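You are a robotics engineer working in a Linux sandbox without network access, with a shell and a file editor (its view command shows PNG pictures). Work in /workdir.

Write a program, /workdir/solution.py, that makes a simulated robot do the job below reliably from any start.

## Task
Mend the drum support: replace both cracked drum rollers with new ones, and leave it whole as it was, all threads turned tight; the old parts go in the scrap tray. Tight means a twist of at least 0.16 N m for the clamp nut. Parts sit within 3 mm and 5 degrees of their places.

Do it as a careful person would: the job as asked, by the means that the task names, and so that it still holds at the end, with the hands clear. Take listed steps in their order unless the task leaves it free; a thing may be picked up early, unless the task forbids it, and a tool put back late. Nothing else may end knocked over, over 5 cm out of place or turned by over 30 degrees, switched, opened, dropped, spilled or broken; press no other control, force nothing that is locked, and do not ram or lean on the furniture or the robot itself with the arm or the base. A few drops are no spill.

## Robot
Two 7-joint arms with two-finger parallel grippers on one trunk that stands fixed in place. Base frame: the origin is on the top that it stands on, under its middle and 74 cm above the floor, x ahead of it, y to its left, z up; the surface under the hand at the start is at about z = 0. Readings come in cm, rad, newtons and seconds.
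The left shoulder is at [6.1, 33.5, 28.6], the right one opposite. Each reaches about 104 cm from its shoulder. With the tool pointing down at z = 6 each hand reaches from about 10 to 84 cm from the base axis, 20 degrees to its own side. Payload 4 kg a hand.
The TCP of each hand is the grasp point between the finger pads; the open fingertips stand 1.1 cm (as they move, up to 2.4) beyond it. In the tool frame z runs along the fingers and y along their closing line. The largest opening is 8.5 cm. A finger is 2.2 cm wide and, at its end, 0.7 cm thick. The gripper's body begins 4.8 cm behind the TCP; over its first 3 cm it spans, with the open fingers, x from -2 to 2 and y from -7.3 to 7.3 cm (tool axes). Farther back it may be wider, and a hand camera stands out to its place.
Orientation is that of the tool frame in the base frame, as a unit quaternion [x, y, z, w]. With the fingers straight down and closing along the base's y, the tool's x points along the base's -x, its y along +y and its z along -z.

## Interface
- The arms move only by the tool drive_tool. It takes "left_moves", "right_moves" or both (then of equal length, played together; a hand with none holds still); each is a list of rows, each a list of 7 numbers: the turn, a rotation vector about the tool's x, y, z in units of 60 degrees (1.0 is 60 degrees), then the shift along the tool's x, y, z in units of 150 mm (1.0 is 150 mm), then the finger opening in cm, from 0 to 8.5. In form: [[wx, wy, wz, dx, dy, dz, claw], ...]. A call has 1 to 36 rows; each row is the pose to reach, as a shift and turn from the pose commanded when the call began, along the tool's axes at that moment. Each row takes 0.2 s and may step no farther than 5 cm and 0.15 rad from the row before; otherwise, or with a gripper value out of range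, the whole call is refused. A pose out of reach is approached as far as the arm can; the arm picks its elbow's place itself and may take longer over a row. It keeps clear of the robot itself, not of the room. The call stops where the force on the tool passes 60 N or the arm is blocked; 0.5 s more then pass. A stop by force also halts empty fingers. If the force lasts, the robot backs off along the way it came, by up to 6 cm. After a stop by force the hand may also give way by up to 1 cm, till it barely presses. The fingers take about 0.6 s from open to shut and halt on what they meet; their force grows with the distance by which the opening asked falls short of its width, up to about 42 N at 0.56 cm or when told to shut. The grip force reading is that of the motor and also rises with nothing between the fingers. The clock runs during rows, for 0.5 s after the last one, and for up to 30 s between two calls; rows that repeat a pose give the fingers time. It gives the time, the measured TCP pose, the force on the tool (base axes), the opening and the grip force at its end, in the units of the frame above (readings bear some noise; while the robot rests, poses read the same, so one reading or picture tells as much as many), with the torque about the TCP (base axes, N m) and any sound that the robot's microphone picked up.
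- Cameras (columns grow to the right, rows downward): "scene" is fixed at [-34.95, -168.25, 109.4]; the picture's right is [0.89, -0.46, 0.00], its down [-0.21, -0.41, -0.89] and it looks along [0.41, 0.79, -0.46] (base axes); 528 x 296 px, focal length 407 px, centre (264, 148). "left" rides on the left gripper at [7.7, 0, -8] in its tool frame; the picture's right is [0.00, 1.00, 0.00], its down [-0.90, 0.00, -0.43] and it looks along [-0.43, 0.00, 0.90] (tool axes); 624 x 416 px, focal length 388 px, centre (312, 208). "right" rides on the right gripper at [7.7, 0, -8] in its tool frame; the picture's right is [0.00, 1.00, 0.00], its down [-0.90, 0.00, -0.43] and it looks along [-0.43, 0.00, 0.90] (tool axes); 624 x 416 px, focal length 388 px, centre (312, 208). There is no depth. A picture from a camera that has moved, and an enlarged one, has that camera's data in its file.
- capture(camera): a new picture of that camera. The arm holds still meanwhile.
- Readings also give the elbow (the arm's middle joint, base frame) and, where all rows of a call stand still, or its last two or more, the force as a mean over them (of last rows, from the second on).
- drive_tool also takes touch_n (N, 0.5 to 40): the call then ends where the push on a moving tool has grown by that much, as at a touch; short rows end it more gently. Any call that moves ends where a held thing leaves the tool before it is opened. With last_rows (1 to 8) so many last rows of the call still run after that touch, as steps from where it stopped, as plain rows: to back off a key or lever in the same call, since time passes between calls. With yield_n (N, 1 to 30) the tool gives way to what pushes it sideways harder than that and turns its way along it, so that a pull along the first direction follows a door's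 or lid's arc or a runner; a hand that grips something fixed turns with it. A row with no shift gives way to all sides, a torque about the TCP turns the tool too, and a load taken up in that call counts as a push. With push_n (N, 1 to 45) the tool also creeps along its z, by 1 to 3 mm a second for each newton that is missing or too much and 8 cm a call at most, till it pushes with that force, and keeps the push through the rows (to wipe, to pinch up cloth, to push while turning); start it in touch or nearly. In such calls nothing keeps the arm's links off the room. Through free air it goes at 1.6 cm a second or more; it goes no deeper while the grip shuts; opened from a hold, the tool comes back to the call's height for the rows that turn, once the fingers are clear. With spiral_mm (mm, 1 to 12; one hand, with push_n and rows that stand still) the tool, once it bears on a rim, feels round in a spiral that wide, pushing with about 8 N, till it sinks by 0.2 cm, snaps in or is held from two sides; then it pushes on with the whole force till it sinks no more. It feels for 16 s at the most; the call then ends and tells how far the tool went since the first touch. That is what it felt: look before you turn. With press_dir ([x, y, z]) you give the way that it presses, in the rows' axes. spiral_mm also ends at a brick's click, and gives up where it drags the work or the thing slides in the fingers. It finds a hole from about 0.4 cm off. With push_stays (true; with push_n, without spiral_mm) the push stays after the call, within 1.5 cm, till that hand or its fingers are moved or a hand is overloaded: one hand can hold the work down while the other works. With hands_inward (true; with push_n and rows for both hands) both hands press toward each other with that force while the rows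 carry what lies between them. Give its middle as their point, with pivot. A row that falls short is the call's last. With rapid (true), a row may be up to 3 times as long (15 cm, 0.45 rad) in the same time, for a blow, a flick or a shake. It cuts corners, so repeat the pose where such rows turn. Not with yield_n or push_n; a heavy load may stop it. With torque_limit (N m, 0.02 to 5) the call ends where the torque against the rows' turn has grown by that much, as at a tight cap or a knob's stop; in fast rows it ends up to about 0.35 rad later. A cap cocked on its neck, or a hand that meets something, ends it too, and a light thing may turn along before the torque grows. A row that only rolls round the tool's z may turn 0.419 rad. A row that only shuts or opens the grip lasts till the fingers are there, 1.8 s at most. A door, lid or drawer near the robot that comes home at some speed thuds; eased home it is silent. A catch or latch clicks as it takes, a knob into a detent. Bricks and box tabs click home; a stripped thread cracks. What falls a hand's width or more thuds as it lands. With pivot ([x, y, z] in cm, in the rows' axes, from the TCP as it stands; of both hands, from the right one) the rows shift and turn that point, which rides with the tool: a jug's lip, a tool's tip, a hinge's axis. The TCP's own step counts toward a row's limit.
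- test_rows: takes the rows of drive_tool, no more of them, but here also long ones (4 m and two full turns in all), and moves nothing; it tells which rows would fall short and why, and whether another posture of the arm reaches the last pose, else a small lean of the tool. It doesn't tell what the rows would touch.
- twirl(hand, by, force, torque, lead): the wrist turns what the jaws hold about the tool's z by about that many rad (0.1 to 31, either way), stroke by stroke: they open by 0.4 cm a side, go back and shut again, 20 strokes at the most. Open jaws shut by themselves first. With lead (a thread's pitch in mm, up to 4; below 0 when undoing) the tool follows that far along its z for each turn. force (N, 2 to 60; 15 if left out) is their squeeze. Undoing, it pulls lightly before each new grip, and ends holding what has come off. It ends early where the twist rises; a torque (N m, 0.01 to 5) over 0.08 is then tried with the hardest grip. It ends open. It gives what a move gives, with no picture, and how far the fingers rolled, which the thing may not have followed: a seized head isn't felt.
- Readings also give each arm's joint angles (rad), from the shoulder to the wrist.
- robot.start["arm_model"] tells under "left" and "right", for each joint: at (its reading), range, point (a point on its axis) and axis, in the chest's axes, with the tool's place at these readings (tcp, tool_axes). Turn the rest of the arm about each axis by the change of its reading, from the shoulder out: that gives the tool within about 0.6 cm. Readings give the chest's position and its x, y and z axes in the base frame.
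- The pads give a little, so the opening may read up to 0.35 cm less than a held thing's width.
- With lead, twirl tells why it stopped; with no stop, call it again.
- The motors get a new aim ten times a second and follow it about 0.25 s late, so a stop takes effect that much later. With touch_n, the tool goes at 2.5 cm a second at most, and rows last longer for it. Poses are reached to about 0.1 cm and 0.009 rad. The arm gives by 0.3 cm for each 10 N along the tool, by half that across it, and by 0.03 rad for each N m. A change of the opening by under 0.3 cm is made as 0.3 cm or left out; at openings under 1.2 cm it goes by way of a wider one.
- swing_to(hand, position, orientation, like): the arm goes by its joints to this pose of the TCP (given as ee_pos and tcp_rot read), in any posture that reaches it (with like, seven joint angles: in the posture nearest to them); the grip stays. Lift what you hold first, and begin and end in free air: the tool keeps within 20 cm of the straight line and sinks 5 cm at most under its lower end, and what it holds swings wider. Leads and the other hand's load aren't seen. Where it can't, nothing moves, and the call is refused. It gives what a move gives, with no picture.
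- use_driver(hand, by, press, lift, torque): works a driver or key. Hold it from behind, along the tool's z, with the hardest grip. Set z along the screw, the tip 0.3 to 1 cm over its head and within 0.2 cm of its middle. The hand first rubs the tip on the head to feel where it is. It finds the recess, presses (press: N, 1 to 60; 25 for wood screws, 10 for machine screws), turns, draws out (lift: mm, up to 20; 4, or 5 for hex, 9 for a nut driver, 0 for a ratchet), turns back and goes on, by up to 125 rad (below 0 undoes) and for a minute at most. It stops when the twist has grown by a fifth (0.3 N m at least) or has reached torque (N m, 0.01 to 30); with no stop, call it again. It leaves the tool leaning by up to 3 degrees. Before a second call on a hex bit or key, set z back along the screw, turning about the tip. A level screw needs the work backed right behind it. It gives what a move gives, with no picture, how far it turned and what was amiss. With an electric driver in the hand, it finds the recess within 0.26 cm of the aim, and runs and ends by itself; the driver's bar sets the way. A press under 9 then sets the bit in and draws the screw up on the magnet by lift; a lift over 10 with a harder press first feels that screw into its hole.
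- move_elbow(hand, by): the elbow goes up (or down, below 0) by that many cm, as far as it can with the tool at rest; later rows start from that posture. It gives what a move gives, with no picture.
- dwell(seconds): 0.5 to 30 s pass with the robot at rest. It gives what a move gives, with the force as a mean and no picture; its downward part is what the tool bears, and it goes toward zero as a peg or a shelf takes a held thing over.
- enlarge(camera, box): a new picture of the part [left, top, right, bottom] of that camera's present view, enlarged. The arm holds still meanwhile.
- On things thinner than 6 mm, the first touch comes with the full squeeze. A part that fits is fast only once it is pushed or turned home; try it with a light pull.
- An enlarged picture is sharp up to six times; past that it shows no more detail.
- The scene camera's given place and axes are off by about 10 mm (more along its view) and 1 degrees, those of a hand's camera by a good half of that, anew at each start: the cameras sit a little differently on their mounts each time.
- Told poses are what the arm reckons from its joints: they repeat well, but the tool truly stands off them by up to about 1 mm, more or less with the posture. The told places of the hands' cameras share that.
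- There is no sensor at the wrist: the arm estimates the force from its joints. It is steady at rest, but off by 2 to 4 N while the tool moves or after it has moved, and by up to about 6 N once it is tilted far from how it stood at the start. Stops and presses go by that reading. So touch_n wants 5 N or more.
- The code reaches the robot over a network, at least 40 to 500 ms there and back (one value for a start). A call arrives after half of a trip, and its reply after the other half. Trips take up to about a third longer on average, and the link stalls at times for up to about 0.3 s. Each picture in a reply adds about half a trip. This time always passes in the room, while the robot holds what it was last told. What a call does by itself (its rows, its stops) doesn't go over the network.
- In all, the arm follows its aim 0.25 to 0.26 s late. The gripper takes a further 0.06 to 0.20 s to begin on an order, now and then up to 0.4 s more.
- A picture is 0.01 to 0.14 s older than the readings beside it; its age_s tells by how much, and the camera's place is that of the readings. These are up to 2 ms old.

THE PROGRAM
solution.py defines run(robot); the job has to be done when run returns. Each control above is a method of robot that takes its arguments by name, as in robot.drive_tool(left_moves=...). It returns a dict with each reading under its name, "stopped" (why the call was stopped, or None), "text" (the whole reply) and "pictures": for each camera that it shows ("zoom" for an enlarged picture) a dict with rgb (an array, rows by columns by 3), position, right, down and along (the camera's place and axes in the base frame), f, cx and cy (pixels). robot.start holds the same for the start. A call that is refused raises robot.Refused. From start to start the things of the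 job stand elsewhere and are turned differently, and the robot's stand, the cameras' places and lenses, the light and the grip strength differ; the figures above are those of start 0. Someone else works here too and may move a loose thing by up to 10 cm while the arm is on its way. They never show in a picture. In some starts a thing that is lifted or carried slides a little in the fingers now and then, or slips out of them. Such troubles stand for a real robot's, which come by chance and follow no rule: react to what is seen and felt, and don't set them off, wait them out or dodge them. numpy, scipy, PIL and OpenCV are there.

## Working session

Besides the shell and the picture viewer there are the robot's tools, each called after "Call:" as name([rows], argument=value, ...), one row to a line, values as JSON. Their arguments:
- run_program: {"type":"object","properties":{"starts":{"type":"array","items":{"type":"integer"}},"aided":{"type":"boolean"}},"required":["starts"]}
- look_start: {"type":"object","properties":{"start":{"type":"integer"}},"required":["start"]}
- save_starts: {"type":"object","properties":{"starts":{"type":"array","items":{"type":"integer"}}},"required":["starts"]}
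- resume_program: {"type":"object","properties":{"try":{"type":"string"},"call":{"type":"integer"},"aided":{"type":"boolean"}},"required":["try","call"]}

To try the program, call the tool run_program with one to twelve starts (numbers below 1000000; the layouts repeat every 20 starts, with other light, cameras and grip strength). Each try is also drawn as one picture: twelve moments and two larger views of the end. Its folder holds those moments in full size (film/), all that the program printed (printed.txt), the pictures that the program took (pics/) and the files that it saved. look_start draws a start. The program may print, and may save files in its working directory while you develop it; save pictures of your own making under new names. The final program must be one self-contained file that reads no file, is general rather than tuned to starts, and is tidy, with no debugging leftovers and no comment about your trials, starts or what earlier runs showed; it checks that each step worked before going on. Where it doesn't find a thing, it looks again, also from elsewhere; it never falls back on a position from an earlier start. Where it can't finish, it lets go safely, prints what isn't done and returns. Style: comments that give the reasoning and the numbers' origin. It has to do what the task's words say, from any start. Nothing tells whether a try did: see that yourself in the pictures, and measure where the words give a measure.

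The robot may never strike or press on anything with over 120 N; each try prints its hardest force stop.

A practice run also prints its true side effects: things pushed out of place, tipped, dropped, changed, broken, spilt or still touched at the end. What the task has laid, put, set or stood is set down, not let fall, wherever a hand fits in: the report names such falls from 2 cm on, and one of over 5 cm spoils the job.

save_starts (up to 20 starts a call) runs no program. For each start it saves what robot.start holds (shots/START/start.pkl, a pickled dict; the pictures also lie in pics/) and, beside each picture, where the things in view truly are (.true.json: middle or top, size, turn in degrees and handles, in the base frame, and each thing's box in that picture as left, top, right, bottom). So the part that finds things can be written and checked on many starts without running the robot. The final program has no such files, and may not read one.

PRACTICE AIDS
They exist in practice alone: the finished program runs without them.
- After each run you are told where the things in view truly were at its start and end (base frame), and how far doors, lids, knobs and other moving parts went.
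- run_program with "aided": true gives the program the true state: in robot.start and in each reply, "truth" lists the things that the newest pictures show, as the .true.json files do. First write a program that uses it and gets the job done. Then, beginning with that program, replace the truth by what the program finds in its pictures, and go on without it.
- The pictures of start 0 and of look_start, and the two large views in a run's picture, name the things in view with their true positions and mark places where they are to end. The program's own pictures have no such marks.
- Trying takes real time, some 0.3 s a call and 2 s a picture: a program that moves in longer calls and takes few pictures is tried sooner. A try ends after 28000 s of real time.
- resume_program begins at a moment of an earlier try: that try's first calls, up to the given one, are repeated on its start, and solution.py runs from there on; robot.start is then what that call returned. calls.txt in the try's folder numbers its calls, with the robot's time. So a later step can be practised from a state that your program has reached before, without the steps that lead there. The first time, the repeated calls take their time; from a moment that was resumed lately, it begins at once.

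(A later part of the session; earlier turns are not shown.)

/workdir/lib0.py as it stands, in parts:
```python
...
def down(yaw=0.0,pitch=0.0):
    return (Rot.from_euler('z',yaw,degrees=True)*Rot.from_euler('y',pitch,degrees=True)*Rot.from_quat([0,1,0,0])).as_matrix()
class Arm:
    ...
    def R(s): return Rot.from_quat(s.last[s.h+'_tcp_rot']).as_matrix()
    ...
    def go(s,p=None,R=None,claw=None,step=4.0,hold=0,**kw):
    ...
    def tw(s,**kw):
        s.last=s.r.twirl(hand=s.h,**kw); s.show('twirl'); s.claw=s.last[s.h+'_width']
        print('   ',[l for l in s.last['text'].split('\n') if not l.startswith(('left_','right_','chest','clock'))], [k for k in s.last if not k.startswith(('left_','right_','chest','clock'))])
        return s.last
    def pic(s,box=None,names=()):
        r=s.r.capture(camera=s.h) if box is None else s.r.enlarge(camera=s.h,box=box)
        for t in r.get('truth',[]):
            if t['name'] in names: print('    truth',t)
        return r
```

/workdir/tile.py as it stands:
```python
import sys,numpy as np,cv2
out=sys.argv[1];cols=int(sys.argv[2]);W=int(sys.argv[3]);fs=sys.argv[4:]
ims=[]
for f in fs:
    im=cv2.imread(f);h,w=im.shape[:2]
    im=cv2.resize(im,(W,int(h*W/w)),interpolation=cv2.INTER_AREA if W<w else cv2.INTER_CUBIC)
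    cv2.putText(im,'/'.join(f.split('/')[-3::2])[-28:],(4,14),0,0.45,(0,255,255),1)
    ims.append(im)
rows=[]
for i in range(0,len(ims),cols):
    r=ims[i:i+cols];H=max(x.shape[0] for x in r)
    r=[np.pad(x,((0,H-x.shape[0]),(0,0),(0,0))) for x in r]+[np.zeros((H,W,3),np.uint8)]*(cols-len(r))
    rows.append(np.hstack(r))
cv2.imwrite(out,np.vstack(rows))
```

Call:
run_program(starts=[0], aided=true)

```text
start 0: the program ran to its end; ended at 226 s after 14 calls; force stops 0; side effects: dr nut0 is still touched; picture: runs/003_start0/film.png
truly, at the start (base frame, cm): tie bar middle [55.0, 0.0, 8.6], turned -90.0 degrees; drum roller middle [44.9, 5.1, 1.5], turned -126.0 degrees; axle spacer middle [55.0, 10.0, 7.5], turned -90.0 degrees; drum roller middle [72.4, 27.6, 1.5], turned 19.0 degrees; axle spacer middle [55.0, -10.0, 7.5], turned -90.0 degrees; clamp nut middle [55.0, 10.0, 9.9], turned -90.0 degrees; clamp nut middle [55.0, -10.0, 9.9], turned -90.0 degrees; cracked drum roller middle [55.0, 10.0, 5.3], turned -90.0 degrees; cracked drum roller middle [55.0, -10.0, 5.3], turned -90.0 degrees; scrap top [55.0, -29.0, 0.4], turned -90.0 degrees; scrap tray middle [55.0, -29.0, 1.5], turned -90.0 degrees; leaflet middle [82.0, -10.6, 13.3], turned -83.0 degrees
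truly, at the end (base frame, cm): tie bar middle [55.0, 0.0, 8.6], turned -90.0 degrees; drum roller middle [44.9, 5.1, 1.5], turned -126.0 degrees; axle spacer middle [55.0, 10.0, 7.5], turned -90.0 degrees; drum roller middle [72.4, 27.6, 1.5], turned 19.0 degrees; axle spacer middle [55.0, -10.0, 7.5], turned -90.0 degrees; clamp nut middle [55.0, 10.1, 11.3], turned 82.0 degrees; clamp nut middle [55.0, -10.0, 9.9], turned -90.0 degrees; cracked drum roller middle [55.0, 10.0, 5.3], turned -90.0 degrees; cracked drum roller middle [55.0, -10.0, 5.3], turned -90.0 degrees; scrap top [55.0, -29.0, 0.4], turned -90.0 degrees; scrap tray middle [55.0, -29.0, 1.5], turned -90.0 degrees; leaflet middle [82.0, -10.6, 13.3], turned -83.0 degrees
9.9], 'size': [2.6, 2.6, 1.6], 'yaw': -90.0, 'tilt': 0, 'foot_top_z': [9.1, 10.7]}
twirl t 42.8 p [54.86, 10.04, 11.9] q [1.0, -0.003, 0.001, 0.005] F [-0.2, 1.2, -1.6] M [-0.14, -0.15, 0.06] w 3.82 g 0.1 J [0.59, 0.724, 0.274, 1.449, -0.225, 0.995, -0.255] stop None
    ['fingers rolled: -6.283', 'strokes: 4'] ['stopped', 'text', 'fingers rolled', 'strokes', 'truth', 'pictures']
    truth {'name': 'clamp nut', 'centre': [55.0, 10.0, 10.1], 'size': [2.6, 2.6, 1.6], 'yaw': -91.0, 'tilt': 0, 'foot_top_z': [9.3, 10.9]}
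    truth {'name': 'clamp nut', 'centre': [55.0, -10.0, 9.9], 'size': [2.6, 2.6, 1.6], 'yaw': -90.0, 'tilt': 0, 'foot_top_z': [9.1, 10.7]}
twirl t 119.9 p [54.94, 10.02, 12.2] q [0.09, 0.996, 0.001, 0.009] F [-1.3, 0.0, -1.1] M [0.0, -0.22, -0.05] w 3.82 g 0.0 J [0.894, 0.822, 0.826, 1.471, -0.639, 1.112, -2.913] stop None
    ['fingers rolled: -15.533', 'strokes: 6'] ['stopped', 'text', 'fingers rolled', 'strokes', 'truth', 'pictures']
    truth {'name': 'clamp nut', 'centre': [55.0, 10.0, 10.4], 'size': [2.6, 2.6, 1.6], 'yaw': 80.0, 'tilt': 0, 'foot_top_z': [9.6, 11.2]}
    truth {'name': 'clamp nut', 'centre': [55.0, -10.0, 9.9], 'size': [2.6, 2.6, 1.6], 'yaw': -90.0, 'tilt': 0, 'foot_top_z': [9.1, 10.7]}
twirl t 190.1 p [54.9, 10.02, 12.42] q [0.091, 0.996, 0.007, 0.006] F [-1.4, 0.9, -1.6] M [-0.15, -0.19, -0.03] w 3.82 g 0.0 J [0.878, 0.813, 0.791, 1.456, -0.595, 1.115, -2.948] stop None
    ['fingers rolled: -12.566', 'strokes: 5'] ['stopped', 'text', 'fingers rolled', 'strokes', 'truth', 'pictures']
    truth {'name': 'clamp nut', 'centre': [55.0, 10.0, 10.6], 'size': [2.6, 2.6, 1.6], 'yaw': 82.0, 'tilt': 0, 'foot_top_z': [9.8, 11.4]}
    truth {'name': 'clamp nut', 'centre': [55.0, -10.0, 9.9], 'size': [2.6, 2.6, 1.6], 'yaw': -90.0, 'tilt': 0, 'foot_top_z': [9.1, 10.7]}
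twirl t 225.6 p [54.87, 10.06, 13.1] q [0.088, 0.996, 0.006, 0.006] F [-1.2, 1.1, -0.8] M [-0.08, -0.1, -0.08] w 2.61 g 42.2 J [0.874, 0.799, 0.784, 1.45, -0.581, 1.124, -2.962] stop it has come off its thread and is still held
    ['fingers rolled: -6.283', 'strokes: 3', 'stopped: it has come off its thread and is still held'] ['stopped', 'text', 'fingers rolled', 'strokes', 'truth', 'pictures']
    truth {'name': 'clamp nut', 'centre': [55.0, 10.1, 11.3], 'size': [2.6, 2.6, 1.6], 'yaw': 82.0, 'tilt': 2, 'foot_top_z': [10.5, 12.2]}
    truth {'name': 'clamp nut', 'centre': [55.0, -10.0, 9.9], 'size': [2.6, 2.6, 1.6], 'yaw': -90.0, 'tilt': 0, 'foot_top_z': [9.1, 10.7]}
```

```bash
cd /workdir; head -8 runs/003_start0/printed.txt; python3 tile.py v/a.png 3 620 $(ls runs/003_start0/pics/*.png | grep -v 000_)
```

```text
go t 2.3 p [55.03, 9.95, 15.09] q [0.001, 1.0, 0.001, 0.0] F [-0.2, 0.6, -1.3] M [-0.07, -0.01, -0.05] w 4.52 g 0.1 J [0.22, 0.726, -0.394, 1.377, 0.291, 1.098, 2.487] stop None
go t 3.9 p [55.0, 10.03, 11.7] q [0.001, 1.0, 0.001, 0.0] F [-0.8, 1.5, -0.3] M [-0.17, -0.09, 0.1] w 4.52 g 0.1 J [0.222, 0.766, -0.384, 1.421, 0.312, 1.016, 2.47] stop None
go t 4.7 p [55.0, 10.05, 11.8] q [-0.004, 1.0, -0.004, -0.002] F [-1.2, 0.8, -0.3] M [-0.04, -0.06, 0.06] w 4.52 g 0.0 J [0.215, 0.766, -0.387, 1.419, 0.304, 1.018, 2.471] stop None
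    truth {'name': 'clamp nut', 'centre': [55.0, 10.0, 9.9], 'size': [2.6, 2.6, 1.6], 'yaw': -90.0, 'tilt': 0, 'foot_top_z': [9.1, 10.7]}
    truth {'name': 'clamp nut', 'centre': [55.0, -10.0, 9.9], 'size': [2.6, 2.6, 1.6], 'yaw': -90.0, 'tilt': 0, 'foot_top_z': [9.1, 10.7]}
go t 6.7 p [55.0, 10.05, 11.81] q [-0.003, 1.0, -0.003, -0.001] F [-0.3, 3.2, 0.1] M [-0.03, -0.16, -0.02] w 2.61 g 41.8 J [0.216, 0.764, -0.387, 1.419, 0.305, 1.016, 2.47] stop None
    truth {'name': 'clamp nut', 'centre': [55.0, 10.0, 9.9], 'size': [2.6, 2.6, 1.6], 'yaw': -90.0, 'tilt': 0, 'foot_top_z': [9.1, 10.7]}
    truth {'name': 'clamp nut', 'centre': [55.0, -10.0, 9.9], 'size': [2.6, 2.6, 1.6], 'yaw': -90.0, 'tilt': 0, 'foot_top_z': [9.1, 10.7]}
```

View /workdir/v/a.png

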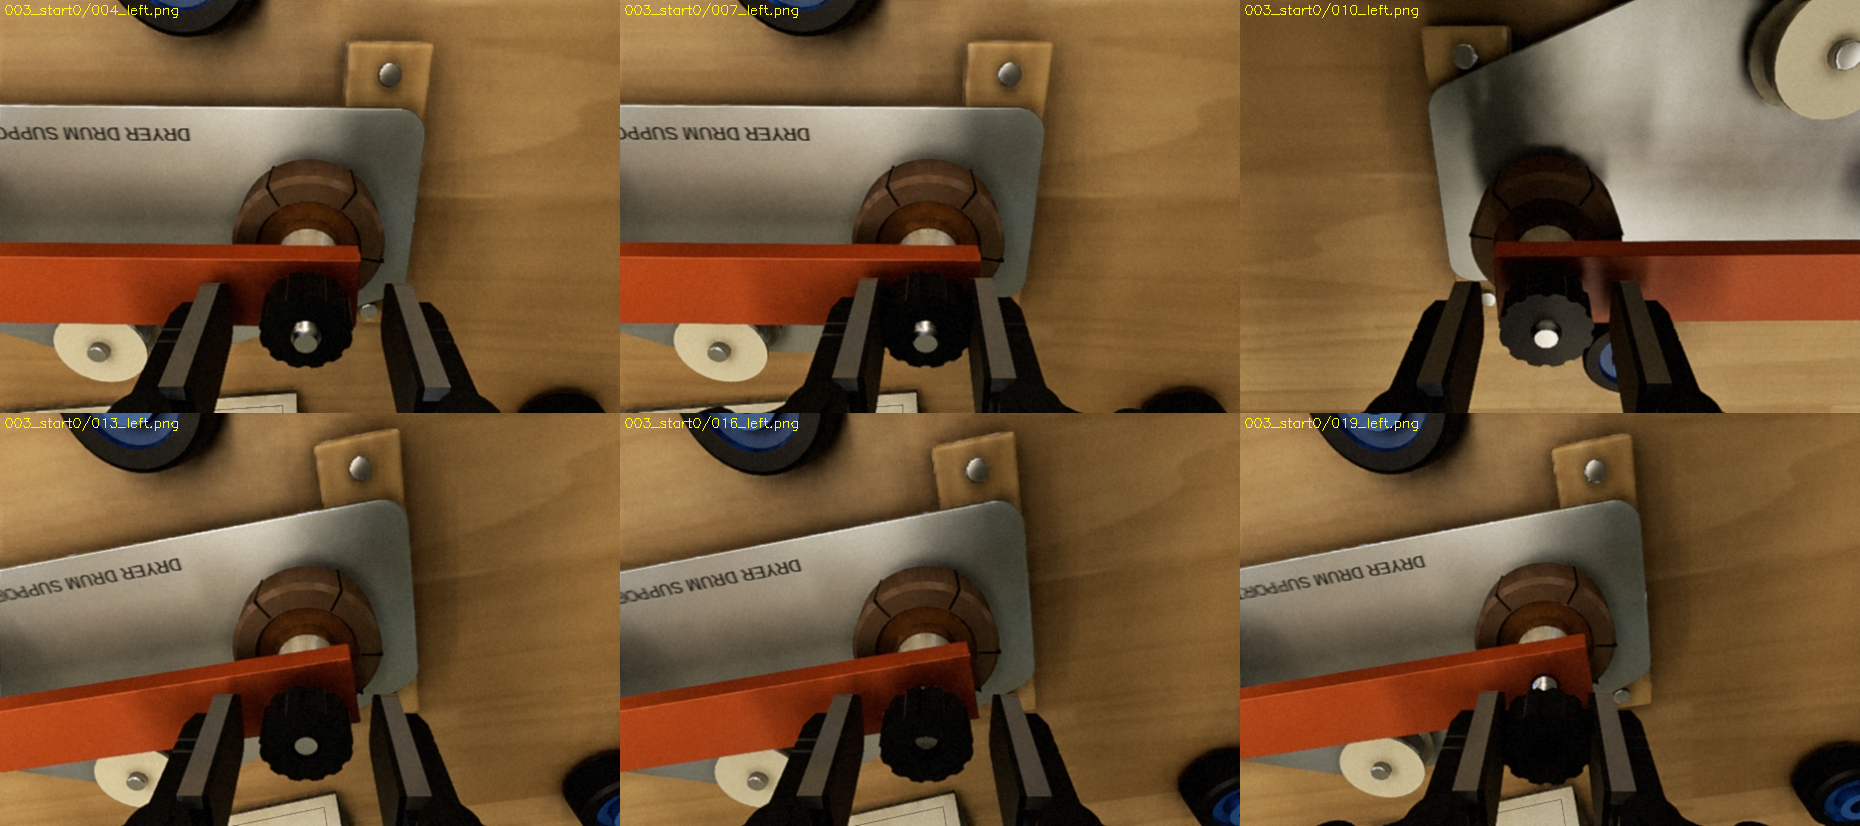

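```bash
cd /workdir; cat lib0.py > solution.py; cat >> solution.py <<'E'
ALL=['clamp nut','tie bar','axle spacer','cracked drum roller','drum roller']
def run(robot):
    L=Arm(robot,'left');R=Arm(robot,'right')
    L.claw=0
    L.go(L.p+[0,0,3],step=1)
    L.pic(); L.pic([232,240,392,400])
    L.go([42,16,16],down(0))
    L.go([42,16,3.5],down(0))
    L.pic(); 
    L.go([42,16,2.0],down(0),touch_n=6,step=0.3)
    L.go(claw=4.5,hold=2)
    L.pic(names=['clamp nut']); L.pic([232,240,392,400])
    L.go([42,16,8],claw=8.5)
    L.pic(); L.pic([232,140,392,300])
    L.go([45,22,20])
    R.go([55,-10,16],down(0),claw=4.5)
    R.go([55,-10,11.8],down(0))
    for k in range(5):
        r=R.tw(by=-31,force=30,lead=-1.25)
        if r['stopped'] and 'come off' in r['stopped']: break
    R.claw=0
    R.go(R.p+[0,0,3],step=1)
    R.go(R=down(0))
    R.pic(); R.pic([232,240,392,400])
    R.go([42,-16,16],down(0))
    R.go([42,-16,3.5],down(0))
    R.go([42,-16,2.0],down(0),touch_n=6,step=0.3)
    R.go(claw=4.5,hold=2)
    R.go([42,-16,16])
    R.go([55,-10,15],claw=8.5)
    R.pic(); R.pic([232,190,392,350])
    R.go([55,0,15],down(90),claw=4.5)
    R.pic()
    R.go([55,0,10.3],down(90))
    R.go(claw=0,hold=3)
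    R.pic(names=ALL)
    R.go(R.p+[0,0,4],step=0.5)
    R.pic(names=['tie bar'])
    R.go([35,0,14.3])
    R.go([35,0,4])
    R.go([35,0,1.5],touch_n=6,step=0.3)
    R.go(claw=4.5,hold=2)
    R.pic(names=['tie bar'])
    R.go([35,0,16],claw=8.5)
    R.go([35,-10,16],down(0)); R.pic(); R.pic([212,80,412,280])
    R.go([55,-10,15]); R.pic(); R.pic([232,160,392,320])
    R.go([55,-10,9.4],claw=4.5); R.go(claw=0,hold=3); R.pic(); R.pic([232,240,392,400])
    R.go(R.p+[0,0,5],step=0.5); R.pic(names=['axle spacer']); R.pic([232,240,392,400])
    R.go([42,-22,15]); R.go([42,-22,3.5]);R.go([42,-22,1.5],touch_n=6,step=0.3)
    R.go(claw=4.5,hold=2)
    R.go([42,-22,8],claw=8.5); R.pic(names=['axle spacer']); R.pic([232,140,392,300])
    R.go([42,-22,15]);R.go([55,-10,15]); R.pic(); R.pic([232,160,392,320])
    R.go([55,-10,6.5]); R.go(claw=0,hold=3); R.pic()
    R.go(R.p+[0,0,8.5],step=0.5); R.pic(names=ALL)
    R.go([51,-29,15]); R.go([51,-29,4.5]);R.go([51,-29,2],touch_n=6,step=0.3)
    R.go(claw=7.5,hold=2);R.pic()
    R.go([51,-29,15],claw=8.5);R.go([55,-10,15]); R.pic(); R.pic([232,140,392,340])
    R.go([46,-10,16],down(0,-30)); R.go([46,-10,10],down(0,-45)); R.pic(); R.pic([212,180,412,416])
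    R.go([46,-10,18],down(0,0))
E
```

```text
(no output)
```

Call:
resume_program(try="003_start0", call=14, aided=true)

```text
start 0: the program crashed; ended at 512 s after 61 calls; force stops 1, the hardest at 73 N; side effects: dr bracket is still touched; picture: runs/004_start0/film.png
truly, at the start (base frame, cm): tie bar middle [55.0, 0.0, 8.6], turned -90.0 degrees; drum roller middle [44.9, 5.1, 1.5], turned -126.0 degrees; axle spacer middle [55.0, 10.0, 7.5], turned -90.0 degrees; drum roller middle [72.4, 27.6, 1.5], turned 19.0 degrees; axle spacer middle [55.0, -10.0, 7.5], turned -90.0 degrees; clamp nut middle [55.0, 10.0, 9.9], turned -90.0 degrees; clamp nut middle [55.0, -10.0, 9.9], turned -90.0 degrees; cracked drum roller middle [55.0, 10.0, 5.3], turned -90.0 degrees; cracked drum roller middle [55.0, -10.0, 5.3], turned -90.0 degrees; scrap top [55.0, -29.0, 0.4], turned -90.0 degrees; scrap tray middle [55.0, -29.0, 1.5], turned -90.0 degrees; leaflet middle [82.0, -10.6, 13.3], turned -83.0 degrees
truly, at the end (base frame, cm): tie bar middle [55.0, -0.1, 8.6], turned -90.0 degrees; drum roller middle [44.9, 5.1, 1.5], turned -126.0 degrees; axle spacer middle [55.0, -10.0, 7.5], turned -90.0 degrees; clamp nut middle [42.1, 16.0, 0.8], turned 92.0 degrees; cracked drum roller middle [55.0, 10.0, 5.3], turned -90.0 degrees; cracked drum roller middle [55.0, -10.0, 5.3], turned -90.0 degrees; scrap top [55.0, -29.0, 0.4], turned -90.0 degrees; scrap tray middle [55.0, -29.0, 1.5], turned -90.0 degrees; leaflet middle [82.0, -10.6, 13.3], turned -83.0 degrees
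0.27, 0.06] w 8.46 g 0.1 J [-0.173, 1.079, -1.682, 1.953, 1.075, 1.487, 1.349] stop None
go t 497.9 p [55.06, -9.94, 14.9] q [0.0, 1.0, 0.0, -0.003] F [0.2, 0.4, 1.5] M [-0.03, 0.09, 0.06] w 8.46 g 0.1 J [-0.136, 1.234, -1.567, 1.354, 1.234, 1.642, 1.913] stop None
go t 499.2 p [54.98, -9.42, 10.93] q [-0.001, 1.0, 0.011, 0.004] F [-1.1, 5.5, 26.0] M [0.45, 0.25, 0.05] w 4.8 g 10.4 J [-0.15, 1.29, -1.541, 1.422, 1.29, 1.56, 1.874] stop None
go t 505.4 p [55.1, -10.03, 11.46] q [-0.001, 1.0, 0.001, 0.002] F [-4.2, -4.4, 36.8] M [-0.29, 0.31, 0.04] w 0.74 g 19.9 J [-0.147, 1.279, -1.536, 1.407, 1.279, 1.583, 1.888] stop None
go t 509.0 p [54.93, -10.03, 12.22] q [0.001, 1.0, 0.001, -0.007] F [8.3, 5.7, -35.1] M [-0.03, -0.03, 0.12] w 0.74 g 41.4 J [-0.143, 1.267, -1.541, 1.386, 1.255, 1.6, 1.899] stop None
    truth {'name': 'axle spacer', 'centre': [55.0, -10.0, 7.5], 'size': [2.2, 2.2, 1.4], 'yaw': -90.0, 'tilt': 0, 'foot_top_z': [6.8, 8.2]}
go t 510.2 p [54.8, -10.05, 12.32] q [0.003, 1.0, 0.01, 0.01] F [-1.3, 3.0, 3.0] M [-0.6, 0.1, 0.12] w 0.74 g 41.8 J [-0.166, 1.255, -1.541, 1.438, 1.267, 1.559, 1.868] stop stopped in row 2 (right hand): the force on the tool passed its limit at 73 N (the readings are from after the stop); the commanded pose is now the measured one
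go t 511.6 p [54.27, -10.42, 12.09] q [-0.01, 0.986, 0.107, 0.124] F [-0.7, 2.2, 2.4] M [-0.48, 0.34, 0.13] w 0.97 g 41.8 J [-0.363, 1.243, -1.583, 1.801, 1.471, 1.26, 1.689] stop stopped in row 4 (right hand): the arm was blocked (hand on something outside); the commanded pose is now the measured one
Traceback (most recent call last):
  File "solution.py", line 81, in run
    R.go([42,-22,15]); R.go([42,-22,3.5]);R.go([42,-22,1.5],touch_n=6,step=0.3)
                                          ~~~~^^^^^^^^^^^^^^^^^^^^^^^^^^^^^^^^^
  File "solution.py", line 21, in go
    s.last=s.r.drive_tool(**{s.h+'_moves':[[float(x) for x in r] for r in rows]},**kw)
           ~~~~~~~~~~~~~~^^^^^^^^^^^^^^^^^^^^^^^^^^^^^^^^^^^^^^^^^^^^^^^^^^^^^^^^^^^^^
Refused: the rows must be a list of 1 to 36 entries
```

```bash
cd /workdir; cut -c1-260 runs/004_start0/printed.txt | sed 's/J \[[^]]*\]//' | head -70; python3 tile.py v/a.png 4 470 $(ls runs/004_start0/pics/*.png | tail -n +10| head -20)
```

```text
go t 227.2 p [54.86, 10.02, 16.11] q [0.088, 0.996, 0.006, 0.006] F [-0.7, 0.3, -0.9] M [-0.07, 0.0, 0.0] w 2.61 g 41.6  stop None
go t 228.9 p [41.86, 15.97, 15.95] q [-0.001, 1.0, 0.0, -0.001] F [-1.7, 0.5, -0.6] M [-0.05, -0.27, 0.03] w 2.61 g 41.7  stop None
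go t 230.3 p [42.13, 16.03, 3.52] q [-0.001, 1.0, 0.0, -0.001] F [-1.2, 0.4, -1.4] M [0.0, -0.14, -0.06] w 2.61 g 41.5  stop None
go t 232.3 p [41.99, 15.96, 2.55] q [0.0, 1.0, 0.0, -0.002] F [0.0, 1.1, 0.3] M [-0.11, 0.06, 0.02] w 2.61 g 42.1  stop stopped in row 6 (left hand): the force on the tool changed by as much as was asked; th
go t 233.9 p [41.99, 15.96, 2.55] q [0.0, 1.0, 0.0, -0.001] F [0.2, 1.3, -0.2] M [-0.12, 0.07, 0.03] w 4.56 g 0.1  stop None
    truth {'name': 'clamp nut', 'centre': [42.1, 16.0, 0.8], 'size': [2.6, 2.6, 1.6], 'yaw': 92.0, 'tilt': 0, 'foot_top_z': [0.0, 1.6]}
    truth {'name': 'clamp nut', 'centre': [55.0, -10.0, 9.9], 'size': [2.6, 2.6, 1.6], 'yaw': -90.0, 'tilt': 0, 'foot_top_z': [9.1, 10.7]}
go t 235.2 p [41.99, 16.05, 8.11] q [0.0, 1.0, -0.003, 0.003] F [-0.6, 0.4, -1.8] M [0.04, -0.15, 0.01] w 8.5 g 0.1  stop None
go t 236.9 p [45.09, 21.94, 19.98] q [0.0, 1.0, -0.002, 0.002] F [-2.3, 0.4, -2.0] M [0.07, -0.28, 0.04] w 8.5 g 0.1  stop None
go t 239.5 p [55.04, -10.17, 16.08] q [0.001, 1.0, 0.001, 0.0] F [0.9, 2.5, 1.1] M [-0.32, 0.21, -0.11] w 4.52 g 0.0  stop None
go t 241.2 p [55.02, -9.87, 11.8] q [0.001, 1.0, 0.0, 0.0] F [0.0, 0.3, 0.9] M [-0.07, 0.01, 0.06] w 4.52 g 0.0  stop None
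twirl t 303.2 p [55.0, -10.01, 12.09] q [-0.346, 0.938, 0.003, 0.002] F [0.8, 0.5, 1.1] M [-0.08, 0.12, 0.03] w 3.86 g 0.0  stop None
    ['fingers rolled: -10.14', 'strokes: 5'] ['stopped', 'text', 'fingers rolled', 'strokes', 'truth', 'pictures']
twirl t 372.9 p [55.02, -10.0, 12.3] q [-0.348, 0.938, 0.001, -0.004] F [0.5, 1.9, 0.4] M [-0.26, 0.01, 0.05] w 3.86 g 0.1  stop None
    ['fingers rolled: -12.566', 'strokes: 5'] ['stopped', 'text', 'fingers rolled', 'strokes', 'truth', 'pictures']
twirl t 442.4 p [54.97, -10.02, 12.55] q [-0.343, 0.939, -0.009, -0.006] F [1.6, 1.7, 0.9] M [-0.28, 0.26, 0.02] w 3.86 g 0.0  stop None
    ['fingers rolled: -12.566', 'strokes: 5'] ['stopped', 'text', 'fingers rolled', 'strokes', 'truth', 'pictures']
twirl t 461.5 p [54.96, -9.99, 13.17] q [-0.342, 0.94, -0.008, -0.006] F [0.8, 0.9, 0.9] M [0.03, 0.15, -0.02] w 2.61 g 41.2  stop it has come off its thread and is still held
    ['fingers rolled: -3.142', 'strokes: 2', 'stopped: it has come off its thread and is still held'] ['stopped', 'text', 'fingers rolled', 'strokes', 'truth', 'pictures']
go t 463.0 p [55.04, -9.99, 16.21] q [-0.342, 0.94, -0.008, -0.006] F [-0.1, 2.8, 0.3] M [-0.45, 0.01, -0.11] w 2.61 g 42.1  stop None
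go t 464.8 p [54.99, -10.02, 16.2] q [-0.003, 1.0, 0.001, 0.0] F [0.3, 1.8, 1.9] M [-0.24, 0.03, 0.12] w 2.61 g 42.0  stop None
go t 467.3 p [42.02, -15.91, 15.93] q [0.001, 1.0, -0.002, 0.001] F [0.3, 2.6, -0.2] M [-0.33, 0.12, 0.07] w 2.61 g 42.1  stop None
go t 469.4 p [41.99, -16.01, 3.57] q [0.001, 1.0, 0.002, 0.0] F [0.0, 1.1, 0.9] M [-0.15, 0.17, -0.05] w 2.61 g 41.8  stop None
go t 471.0 p [42.05, -15.99, 2.79] q [0.001, 1.0, 0.002, 0.0] F [0.0, 0.4, 2.7] M [-0.05, 0.05, 0.15] w 2.61 g 41.6  stop stopped in row 5 (right hand): the force on the tool changed by as much as was asked; 
go t 473.4 p [41.96, -15.95, 2.8] q [0.001, 1.0, 0.002, 0.0] F [0.8, 0.7, 1.3] M [-0.1, 0.2, 0.13] w 4.49 g 0.0  stop None
go t 474.8 p [41.91, -16.02, 15.95] q [0.001, 1.0, 0.002, 0.001] F [0.4, -0.1, 1.6] M [0.02, -0.01, 0.06] w 4.49 g 0.0  stop None
go t 476.3 p [55.02, -9.95, 14.82] q [0.0, 1.0, 0.001, -0.001] F [0.5, 1.7, 0.8] M [-0.25, 0.05, 0.02] w 8.46 g 0.1  stop None
go t 480.2 p [54.83, -2.16, 15.01] q [-0.579, 0.815, -0.002, 0.001] F [-0.2, 1.7, 0.8] M [-0.15, 0.07, 0.06] w 4.49 g 0.1  stop None
go t 481.2 p [54.8, -2.11, 14.89] q [-0.583, 0.813, -0.002, 0.0] F [-0.2, 0.1, 2.2] M [0.01, 0.08, -0.06] w 4.49 g 0.1  stop None
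go t 483.0 p [54.81, -2.12, 14.91] q [-0.583, 0.813, -0.001, 0.001] F [-0.2, 0.0, 2.1] M [0.01, 0.09, -0.06] w 0.0 g 29.7  stop None
    truth {'name': 'tie bar', 'centre': [55.0, 0.0, 8.6], 'size': [23.2, 2.6, 0.9], 'yaw': -90.0, 'tilt': 0, 'foot_top_z': [8.2, 9.1]}
    truth {'name': 'drum roller', 'centre': [44.9, 5.1, 1.5], 'size': [5.8, 5.7, 3.0], 'yaw': -126.0, 'tilt': 0, 'foot_top_z': [0.0, 3.0]}
    truth {'name': 'drum roller', 'centre': [72.4, 27.6, 1.5], 'size': [5.8, 5.7, 3.0], 'yaw': 19.0, 'tilt': 0, 'foot_top_z': [0.0, 3.0]}
    truth {'name': 'axle spacer', 'centre': [55.0, -10.0, 7.5], 'size': [2.2, 2.2, 1.4], 'yaw': -90.0, 'tilt': 0, 'foot_top_z': [6.8, 8.2]}
    truth {'name': 'clamp nut', 'centre': [42.1, 16.0, 0.8], 'size': [2.6, 2.6, 1.6], 'yaw': 92.0, 'tilt': 0, 'foot_top_z': [0.0, 1.6]}
    truth {'name': 'cracked drum roller', 'centre': [55.0, 10.0, 5.3], 'size': [5.8, 5.7, 3.0], 'yaw': -90.0, 'tilt': 0, 'foot_top_z': [3.8, 6.8]}
    truth {'name': 'cracked drum roller', 'centre': [55.0, -10.0, 5.3], 'size': [5.8, 5.7, 3.0], 'yaw': -90.0, 'tilt': 0, 'foot_top_z': [3.8, 6.8]}
go t 484.5 p [54.85, -2.28, 16.17] q [-0.579, 0.815, -0.002, 0.002] F [0.3, 1.0, 1.4] M [-0.25, 0.03, 0.02] w 0.0 g 30.6  stop None
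    truth {'name': 'tie bar', 'centre': [55.0, 0.0, 8.6], 'size': [23.2, 2.6, 0.9], 'yaw': -90.0, 'tilt': 0, 'foot_top_z': [8.2, 9.1]}
go t 486.5 p [34.92, 0.03, 14.44] q [-0.579, 0.815, -0.004, 0.003] F [-0.2, 1.6, 2.1] M [-0.19, -0.01, 0.03] w 0.0 g 30.7  stop None
go t 487.8 p [34.95, 0.04, 3.9] q [-0.579, 0.815, -0.002, 0.0] F [0.7, 2.0, 2.2] M [-0.25, 0.08, 0.01] w 0.0 g 30.3  stop None
go t 490.1 p [34.9, -0.02, 2.4] q [-0.579, 0.815, -0.002, 0.0] F [1.2, 1.1, 1.8] M [-0.13, 0.3, 0.15] w 0.0 g 30.0  stop stopped in row 8 (right hand): the force on the tool changed by as much as was asked; t
go t 491.6 p [34.95, -0.03, 2.43] q [-0.579, 0.815, -0.002, 0.002] F [0.1, 0.9, 1.1] M [-0.07, 0.16, 0.12] w 4.49 g 0.0  stop None
    truth {'name': 'tie bar', 'centre': [55.0, 0.0, 8.6], 'size': [23.2, 2.6, 0.9], 'yaw': -90.0, 'tilt': 0, 'foot_top_z': [8.2, 9.1]}
go t 493.4 p [35.07, 0.04, 16.01] q [-0.579, 0.815, -0.002, 0.002] F [0.9, 0.2, 0.2] M [-0.02, 0.13, 0.07] w 8.46 g 0.0  stop None
go t 495.8 p [34.98, -9.99, 15.92] q [0.003, 1.0, -0.001, 0.0] F [1.1, 2.2, 3.2] M [-0.25, 0.27, 0.06] w 8.46 g 0.1  stop None
go t 497.9 p [55.06, -9.94, 14.9] q [0.0, 1.0, 0.0, -0.003] F [0.2, 0.4, 1.5] M [-0.03, 0.09, 0.06] w 8.46 g 0.1  stop None
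go t 499.2 p [54.98, -9.42, 10.93] q [-0.001, 1.0, 0.011, 0.004] F [-1.1, 5.5, 26.0] M [0.45, 0.25, 0.05] w 4.8 g 10.4  stop None
go t 505.4 p [55.1, -10.03, 11.46] q [-0.001, 1.0, 0.001, 0.002] F [-4.2, -4.4, 36.8] M [-0.29, 0.31, 0.04] w 0.74 g 19.9  stop None
go t 509.0 p [54.93, -10.03, 12.22] q [0.001, 1.0, 0.001, -0.007] F [8.3, 5.7, -35.1] M [-0.03, -0.03, 0.12] w 0.74 g 41.4  stop None
    truth {'name': 'axle spacer', 'centre': [55.0, -10.0, 7.5], 'size': [2.2, 2.2, 1.4], 'yaw': -90.0, 'tilt': 0, 'foot_top_z': [6.8, 8.2]}
go t 510.2 p [54.8, -10.05, 12.32] q [0.003, 1.0, 0.01, 0.01] F [-1.3, 3.0, 3.0] M [-0.6, 0.1, 0.12] w 0.74 g 41.8  stop stopped in row 2 (right hand): the force on the tool passed its limit at 73 N (the rea
go t 511.6 p [54.27, -10.42, 12.09] q [-0.01, 0.986, 0.107, 0.124] F [-0.7, 2.2, 2.4] M [-0.48, 0.34, 0.13] w 0.97 g 41.8  stop stopped in row 4 (right hand): the arm was blocked (hand on something outside); 
Traceback (most recent call last):
  File "solution.py", line 81, in run
    R.go([42,-22,15]); R.go([42,-22,3.5]);R.go([42,-22,1.5],touch_n=6,step=0.3)
                                          ~~~~^^^^^^^^^^^^^^^^^^^^^^^^^^^^^^^^^
  File "solution.py", line 21, in go
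    s.last=s.r.drive_tool(**{s.h+'_moves':[[float(x) for x in r] for r in rows]},**kw)
           ~~~~~~~~~~~~~~^^^^^^^^^^^^^^^^^^^^^^^^^^^^^^^^^^^^^^^^^^^^^^^^^^^^^^^^^^^^^
Refused: the rows must be a list of 1 to 36 entries
```

View /workdir/v/a.png

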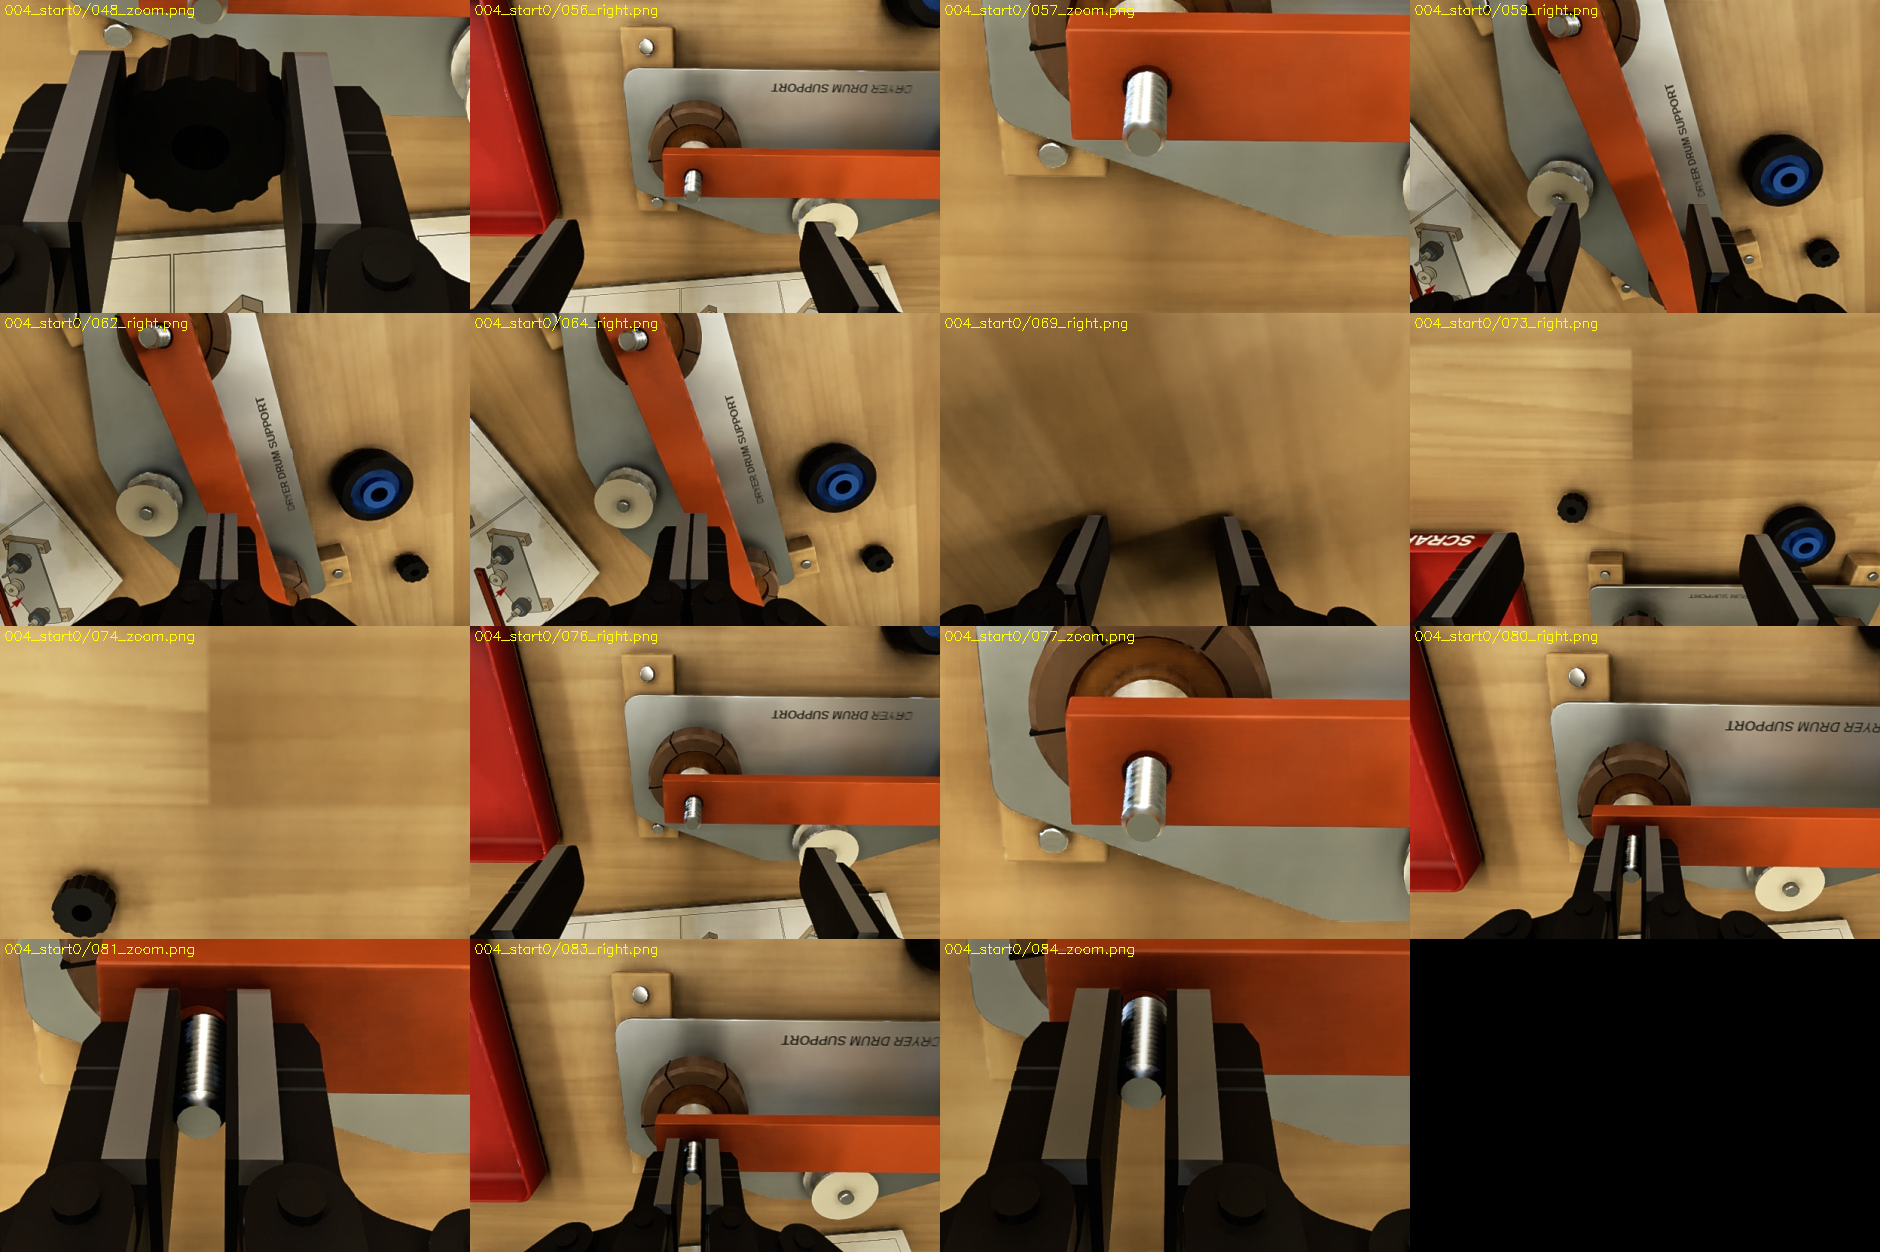

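```bash
cd /workdir; grep -n "t 480.2\|t 476.3\|t 303.2\|t 241.2" runs/004_start0/printed.txt; cat -n runs/004_start0/calls.txt | sed -n 28,42p
cat > lib1.py <<'E'
import numpy as np, pickle
from scipy.spatial.transform import Rotation as Rot
def down(yaw=0.0,pitch=0.0):
    return (Rot.from_euler('z',yaw,degrees=True)*Rot.from_euler('y',pitch,degrees=True)*Rot.from_quat([0,1,0,0])).as_matrix()
LOG=[]
def extra(r): return [l for l in r['text'].split('\n') if not l.startswith(('left_','right_','chest','clock'))]
class Arm:
    def __init__(s,robot,h):
        s.r=robot;s.h=h;s.last=robot.start;s.claw=robot.start[h+'_width'];s.cp=s.p;s.cR=s.R
    @property
    def p(s): return np.array(s.last[s.h+'_ee_pos'])
    @property
    def R(s): return Rot.from_quat(s.last[s.h+'_tcp_rot']).as_matrix()
    def show(s,tag=''):
        l=s.last;h=s.h
        print(tag,h[0],'t',l['clock'],'p',l[h+'_ee_pos'],'e',np.round(s.p-s.cp,2),np.round(Rot.from_matrix(s.R@s.cR.T).as_rotvec(),3),'F',l[h+'_force'],'M',l[h+'_moment'],'w',l[h+'_width'],'g',l[h+'_grip_force'],'J',l[h+'_joint angles'],[x for x in extra(l) if 'allow a turn' not in x])
    def rows(s,p,R,step=4.0,hold=0):
        d=s.cR.T@(p-s.cp); w=Rot.from_matrix(s.cR.T@R).as_rotvec()
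        n=int(min(36-hold,max(1,np.ceil(np.linalg.norm(d)/step),np.ceil(np.linalg.norm(w)/0.14))))
        return [[float(x) for x in [*(w*k/n/(np.pi/3)),*(d*k/n/15),s.claw]] for k in list(range(1,n+1))+[n]*hold]
    def go(s,p=None,R=None,claw=None,step=4.0,hold=0,**kw):
        p=s.cp if p is None else np.array(p,float); R=s.cR if R is None else R
        if claw is not None: s.claw=claw
        s.last=s.r.drive_tool(**{s.h+'_moves':s.rows(p,R,step,hold)},**kw)
        s.cp,s.cR=p,R
        s.show('go')
        if s.last['stopped'] or 'push_n' in kw or np.linalg.norm(s.p-p)>1.0: s.cp,s.cR=s.p,s.R
        return s.last
    def test(s,p,R):
        r=s.r.test_rows(**{s.h+'_moves':s.rows(np.array(p,float),R,step=50)}); print('TEST',p,{k:v for k,v in r.items()})
    def tw(s,**kw):
        s.last=s.r.twirl(hand=s.h,**kw); s.cp,s.cR=s.p,s.R; s.show('twirl'); s.claw=s.last[s.h+'_width']
        return s.last
    def pic(s,box=None,names=(),tag=''):
        r=s.r.capture(camera=s.h) if box is None else s.r.enlarge(camera=s.h,box=box)
        for t in r.get('truth',[]):
            if t['name'] in names: print('    truth',t)
        LOG.append(dict(tag=tag,hand=s.h,p=s.p,R=s.R,w=s.last[s.h+'_width'],pic=list(r['pictures'].values())[0],truth=r.get('truth'),keys=list(r.keys())))
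        return r
def save(): pickle.dump(LOG,open('log.pkl','wb'))
E
cat lib1.py > solution.py; cat >> solution.py <<'E'
def run(robot):
    L=Arm(robot,'left');R=Arm(robot,'right')
    nuts=sorted([t['centre'] for t in robot.start['truth'] if t['name']=='clamp nut'],key=lambda c:c[1])
    R.test([55,0,15],down(90)); R.test([55,0,15],down(-90)); R.test([95,0,15],down(0)); R.test([5,0,15],down(0)); R.test(L.p,down(0))
    R.go([40,-40,30])
    for A,c in ((L,nuts[1]),(R,nuts[0])):
        c=np.array([c[0],c[1],0.])
        for d,yaw in (([0,0,22],0),([-6,6,18],0),([6,-6,18],0),([0,0,15],0),([0,0,15],-90),([0,0,15],-180),([0,0,21],-180),([0,0,21],-90),([0,0,21],0),([0,0,13.5],0)):
            A.go(c+d,down(yaw)); r=A.pic(tag='cal')
            p=r['pictures'][A.h]; q=c+[0,0,11.2]-p['position']; z=q@p['along']; u=p['cx']+p['f']*(q@p['right'])/z; v=p['cy']+p['f']*(q@p['down'])/z
            u=int(np.clip(u,78,546));v=int(np.clip(v,52,364))
            A.pic([u-78,v-52,u+78,v+52],tag='calz')
        if A is L:
            for k in range(6):
                A.go(A.cp+[0.03,0,0])
            for k in range(6):
                A.go(A.cp+[0,0.03,0])
            A.go(hold=3)
            A.go([40,40,30])
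    save()
E
```

```text
11:go t 241.2 p [55.02, -9.87, 11.8] q [0.001, 1.0, 0.0, 0.0] F [0.0, 0.3, 0.9] M [-0.07, 0.01, 0.06] w 4.52 g 0.0 J [-0.058, 0.97, -1.018, 1.403, 0.84, 1.23, 2.101] stop None
12:twirl t 303.2 p [55.0, -10.01, 12.09] q [-0.346, 0.938, 0.003, 0.002] F [0.8, 0.5, 1.1] M [-0.08, 0.12, 0.03] w 3.86 g 0.0 J [-0.056, 0.951, -0.993, 1.41, 0.812, 1.211, 2.827] stop None
27:go t 476.3 p [55.02, -9.95, 14.82] q [0.0, 1.0, 0.001, -0.001] F [0.5, 1.7, 0.8] M [-0.25, 0.05, 0.02] w 8.46 g 0.1 J [0.037, 0.824, -0.77, 1.37, 0.583, 1.178, 2.278] stop None
28:go t 480.2 p [54.83, -2.16, 15.01] q [-0.579, 0.815, -0.002, 0.001] F [-0.2, 1.7, 0.8] M [-0.15, 0.07, 0.06] w 4.49 g 0.1 J [0.134, 1.529, -2.07, 1.211, 1.721, 2.053, 3.06] stop None
    28	28 236.9 s drive_tool
    29	29 239.5 s drive_tool
    30	30 241.2 s drive_tool
    31	31 303.2 s twirl
    32	32 372.9 s twirl
    33	33 442.4 s twirl
    34	34 461.5 s twirl
    35	35 463.0 s drive_tool
    36	36 464.8 s drive_tool
    37	37 464.9 s capture
    38	38 465.1 s enlarge
    39	39 467.3 s drive_tool
    40	40 469.4 s drive_tool
    41	41 471.0 s drive_tool
    42	42 473.4 s drive_tool
```

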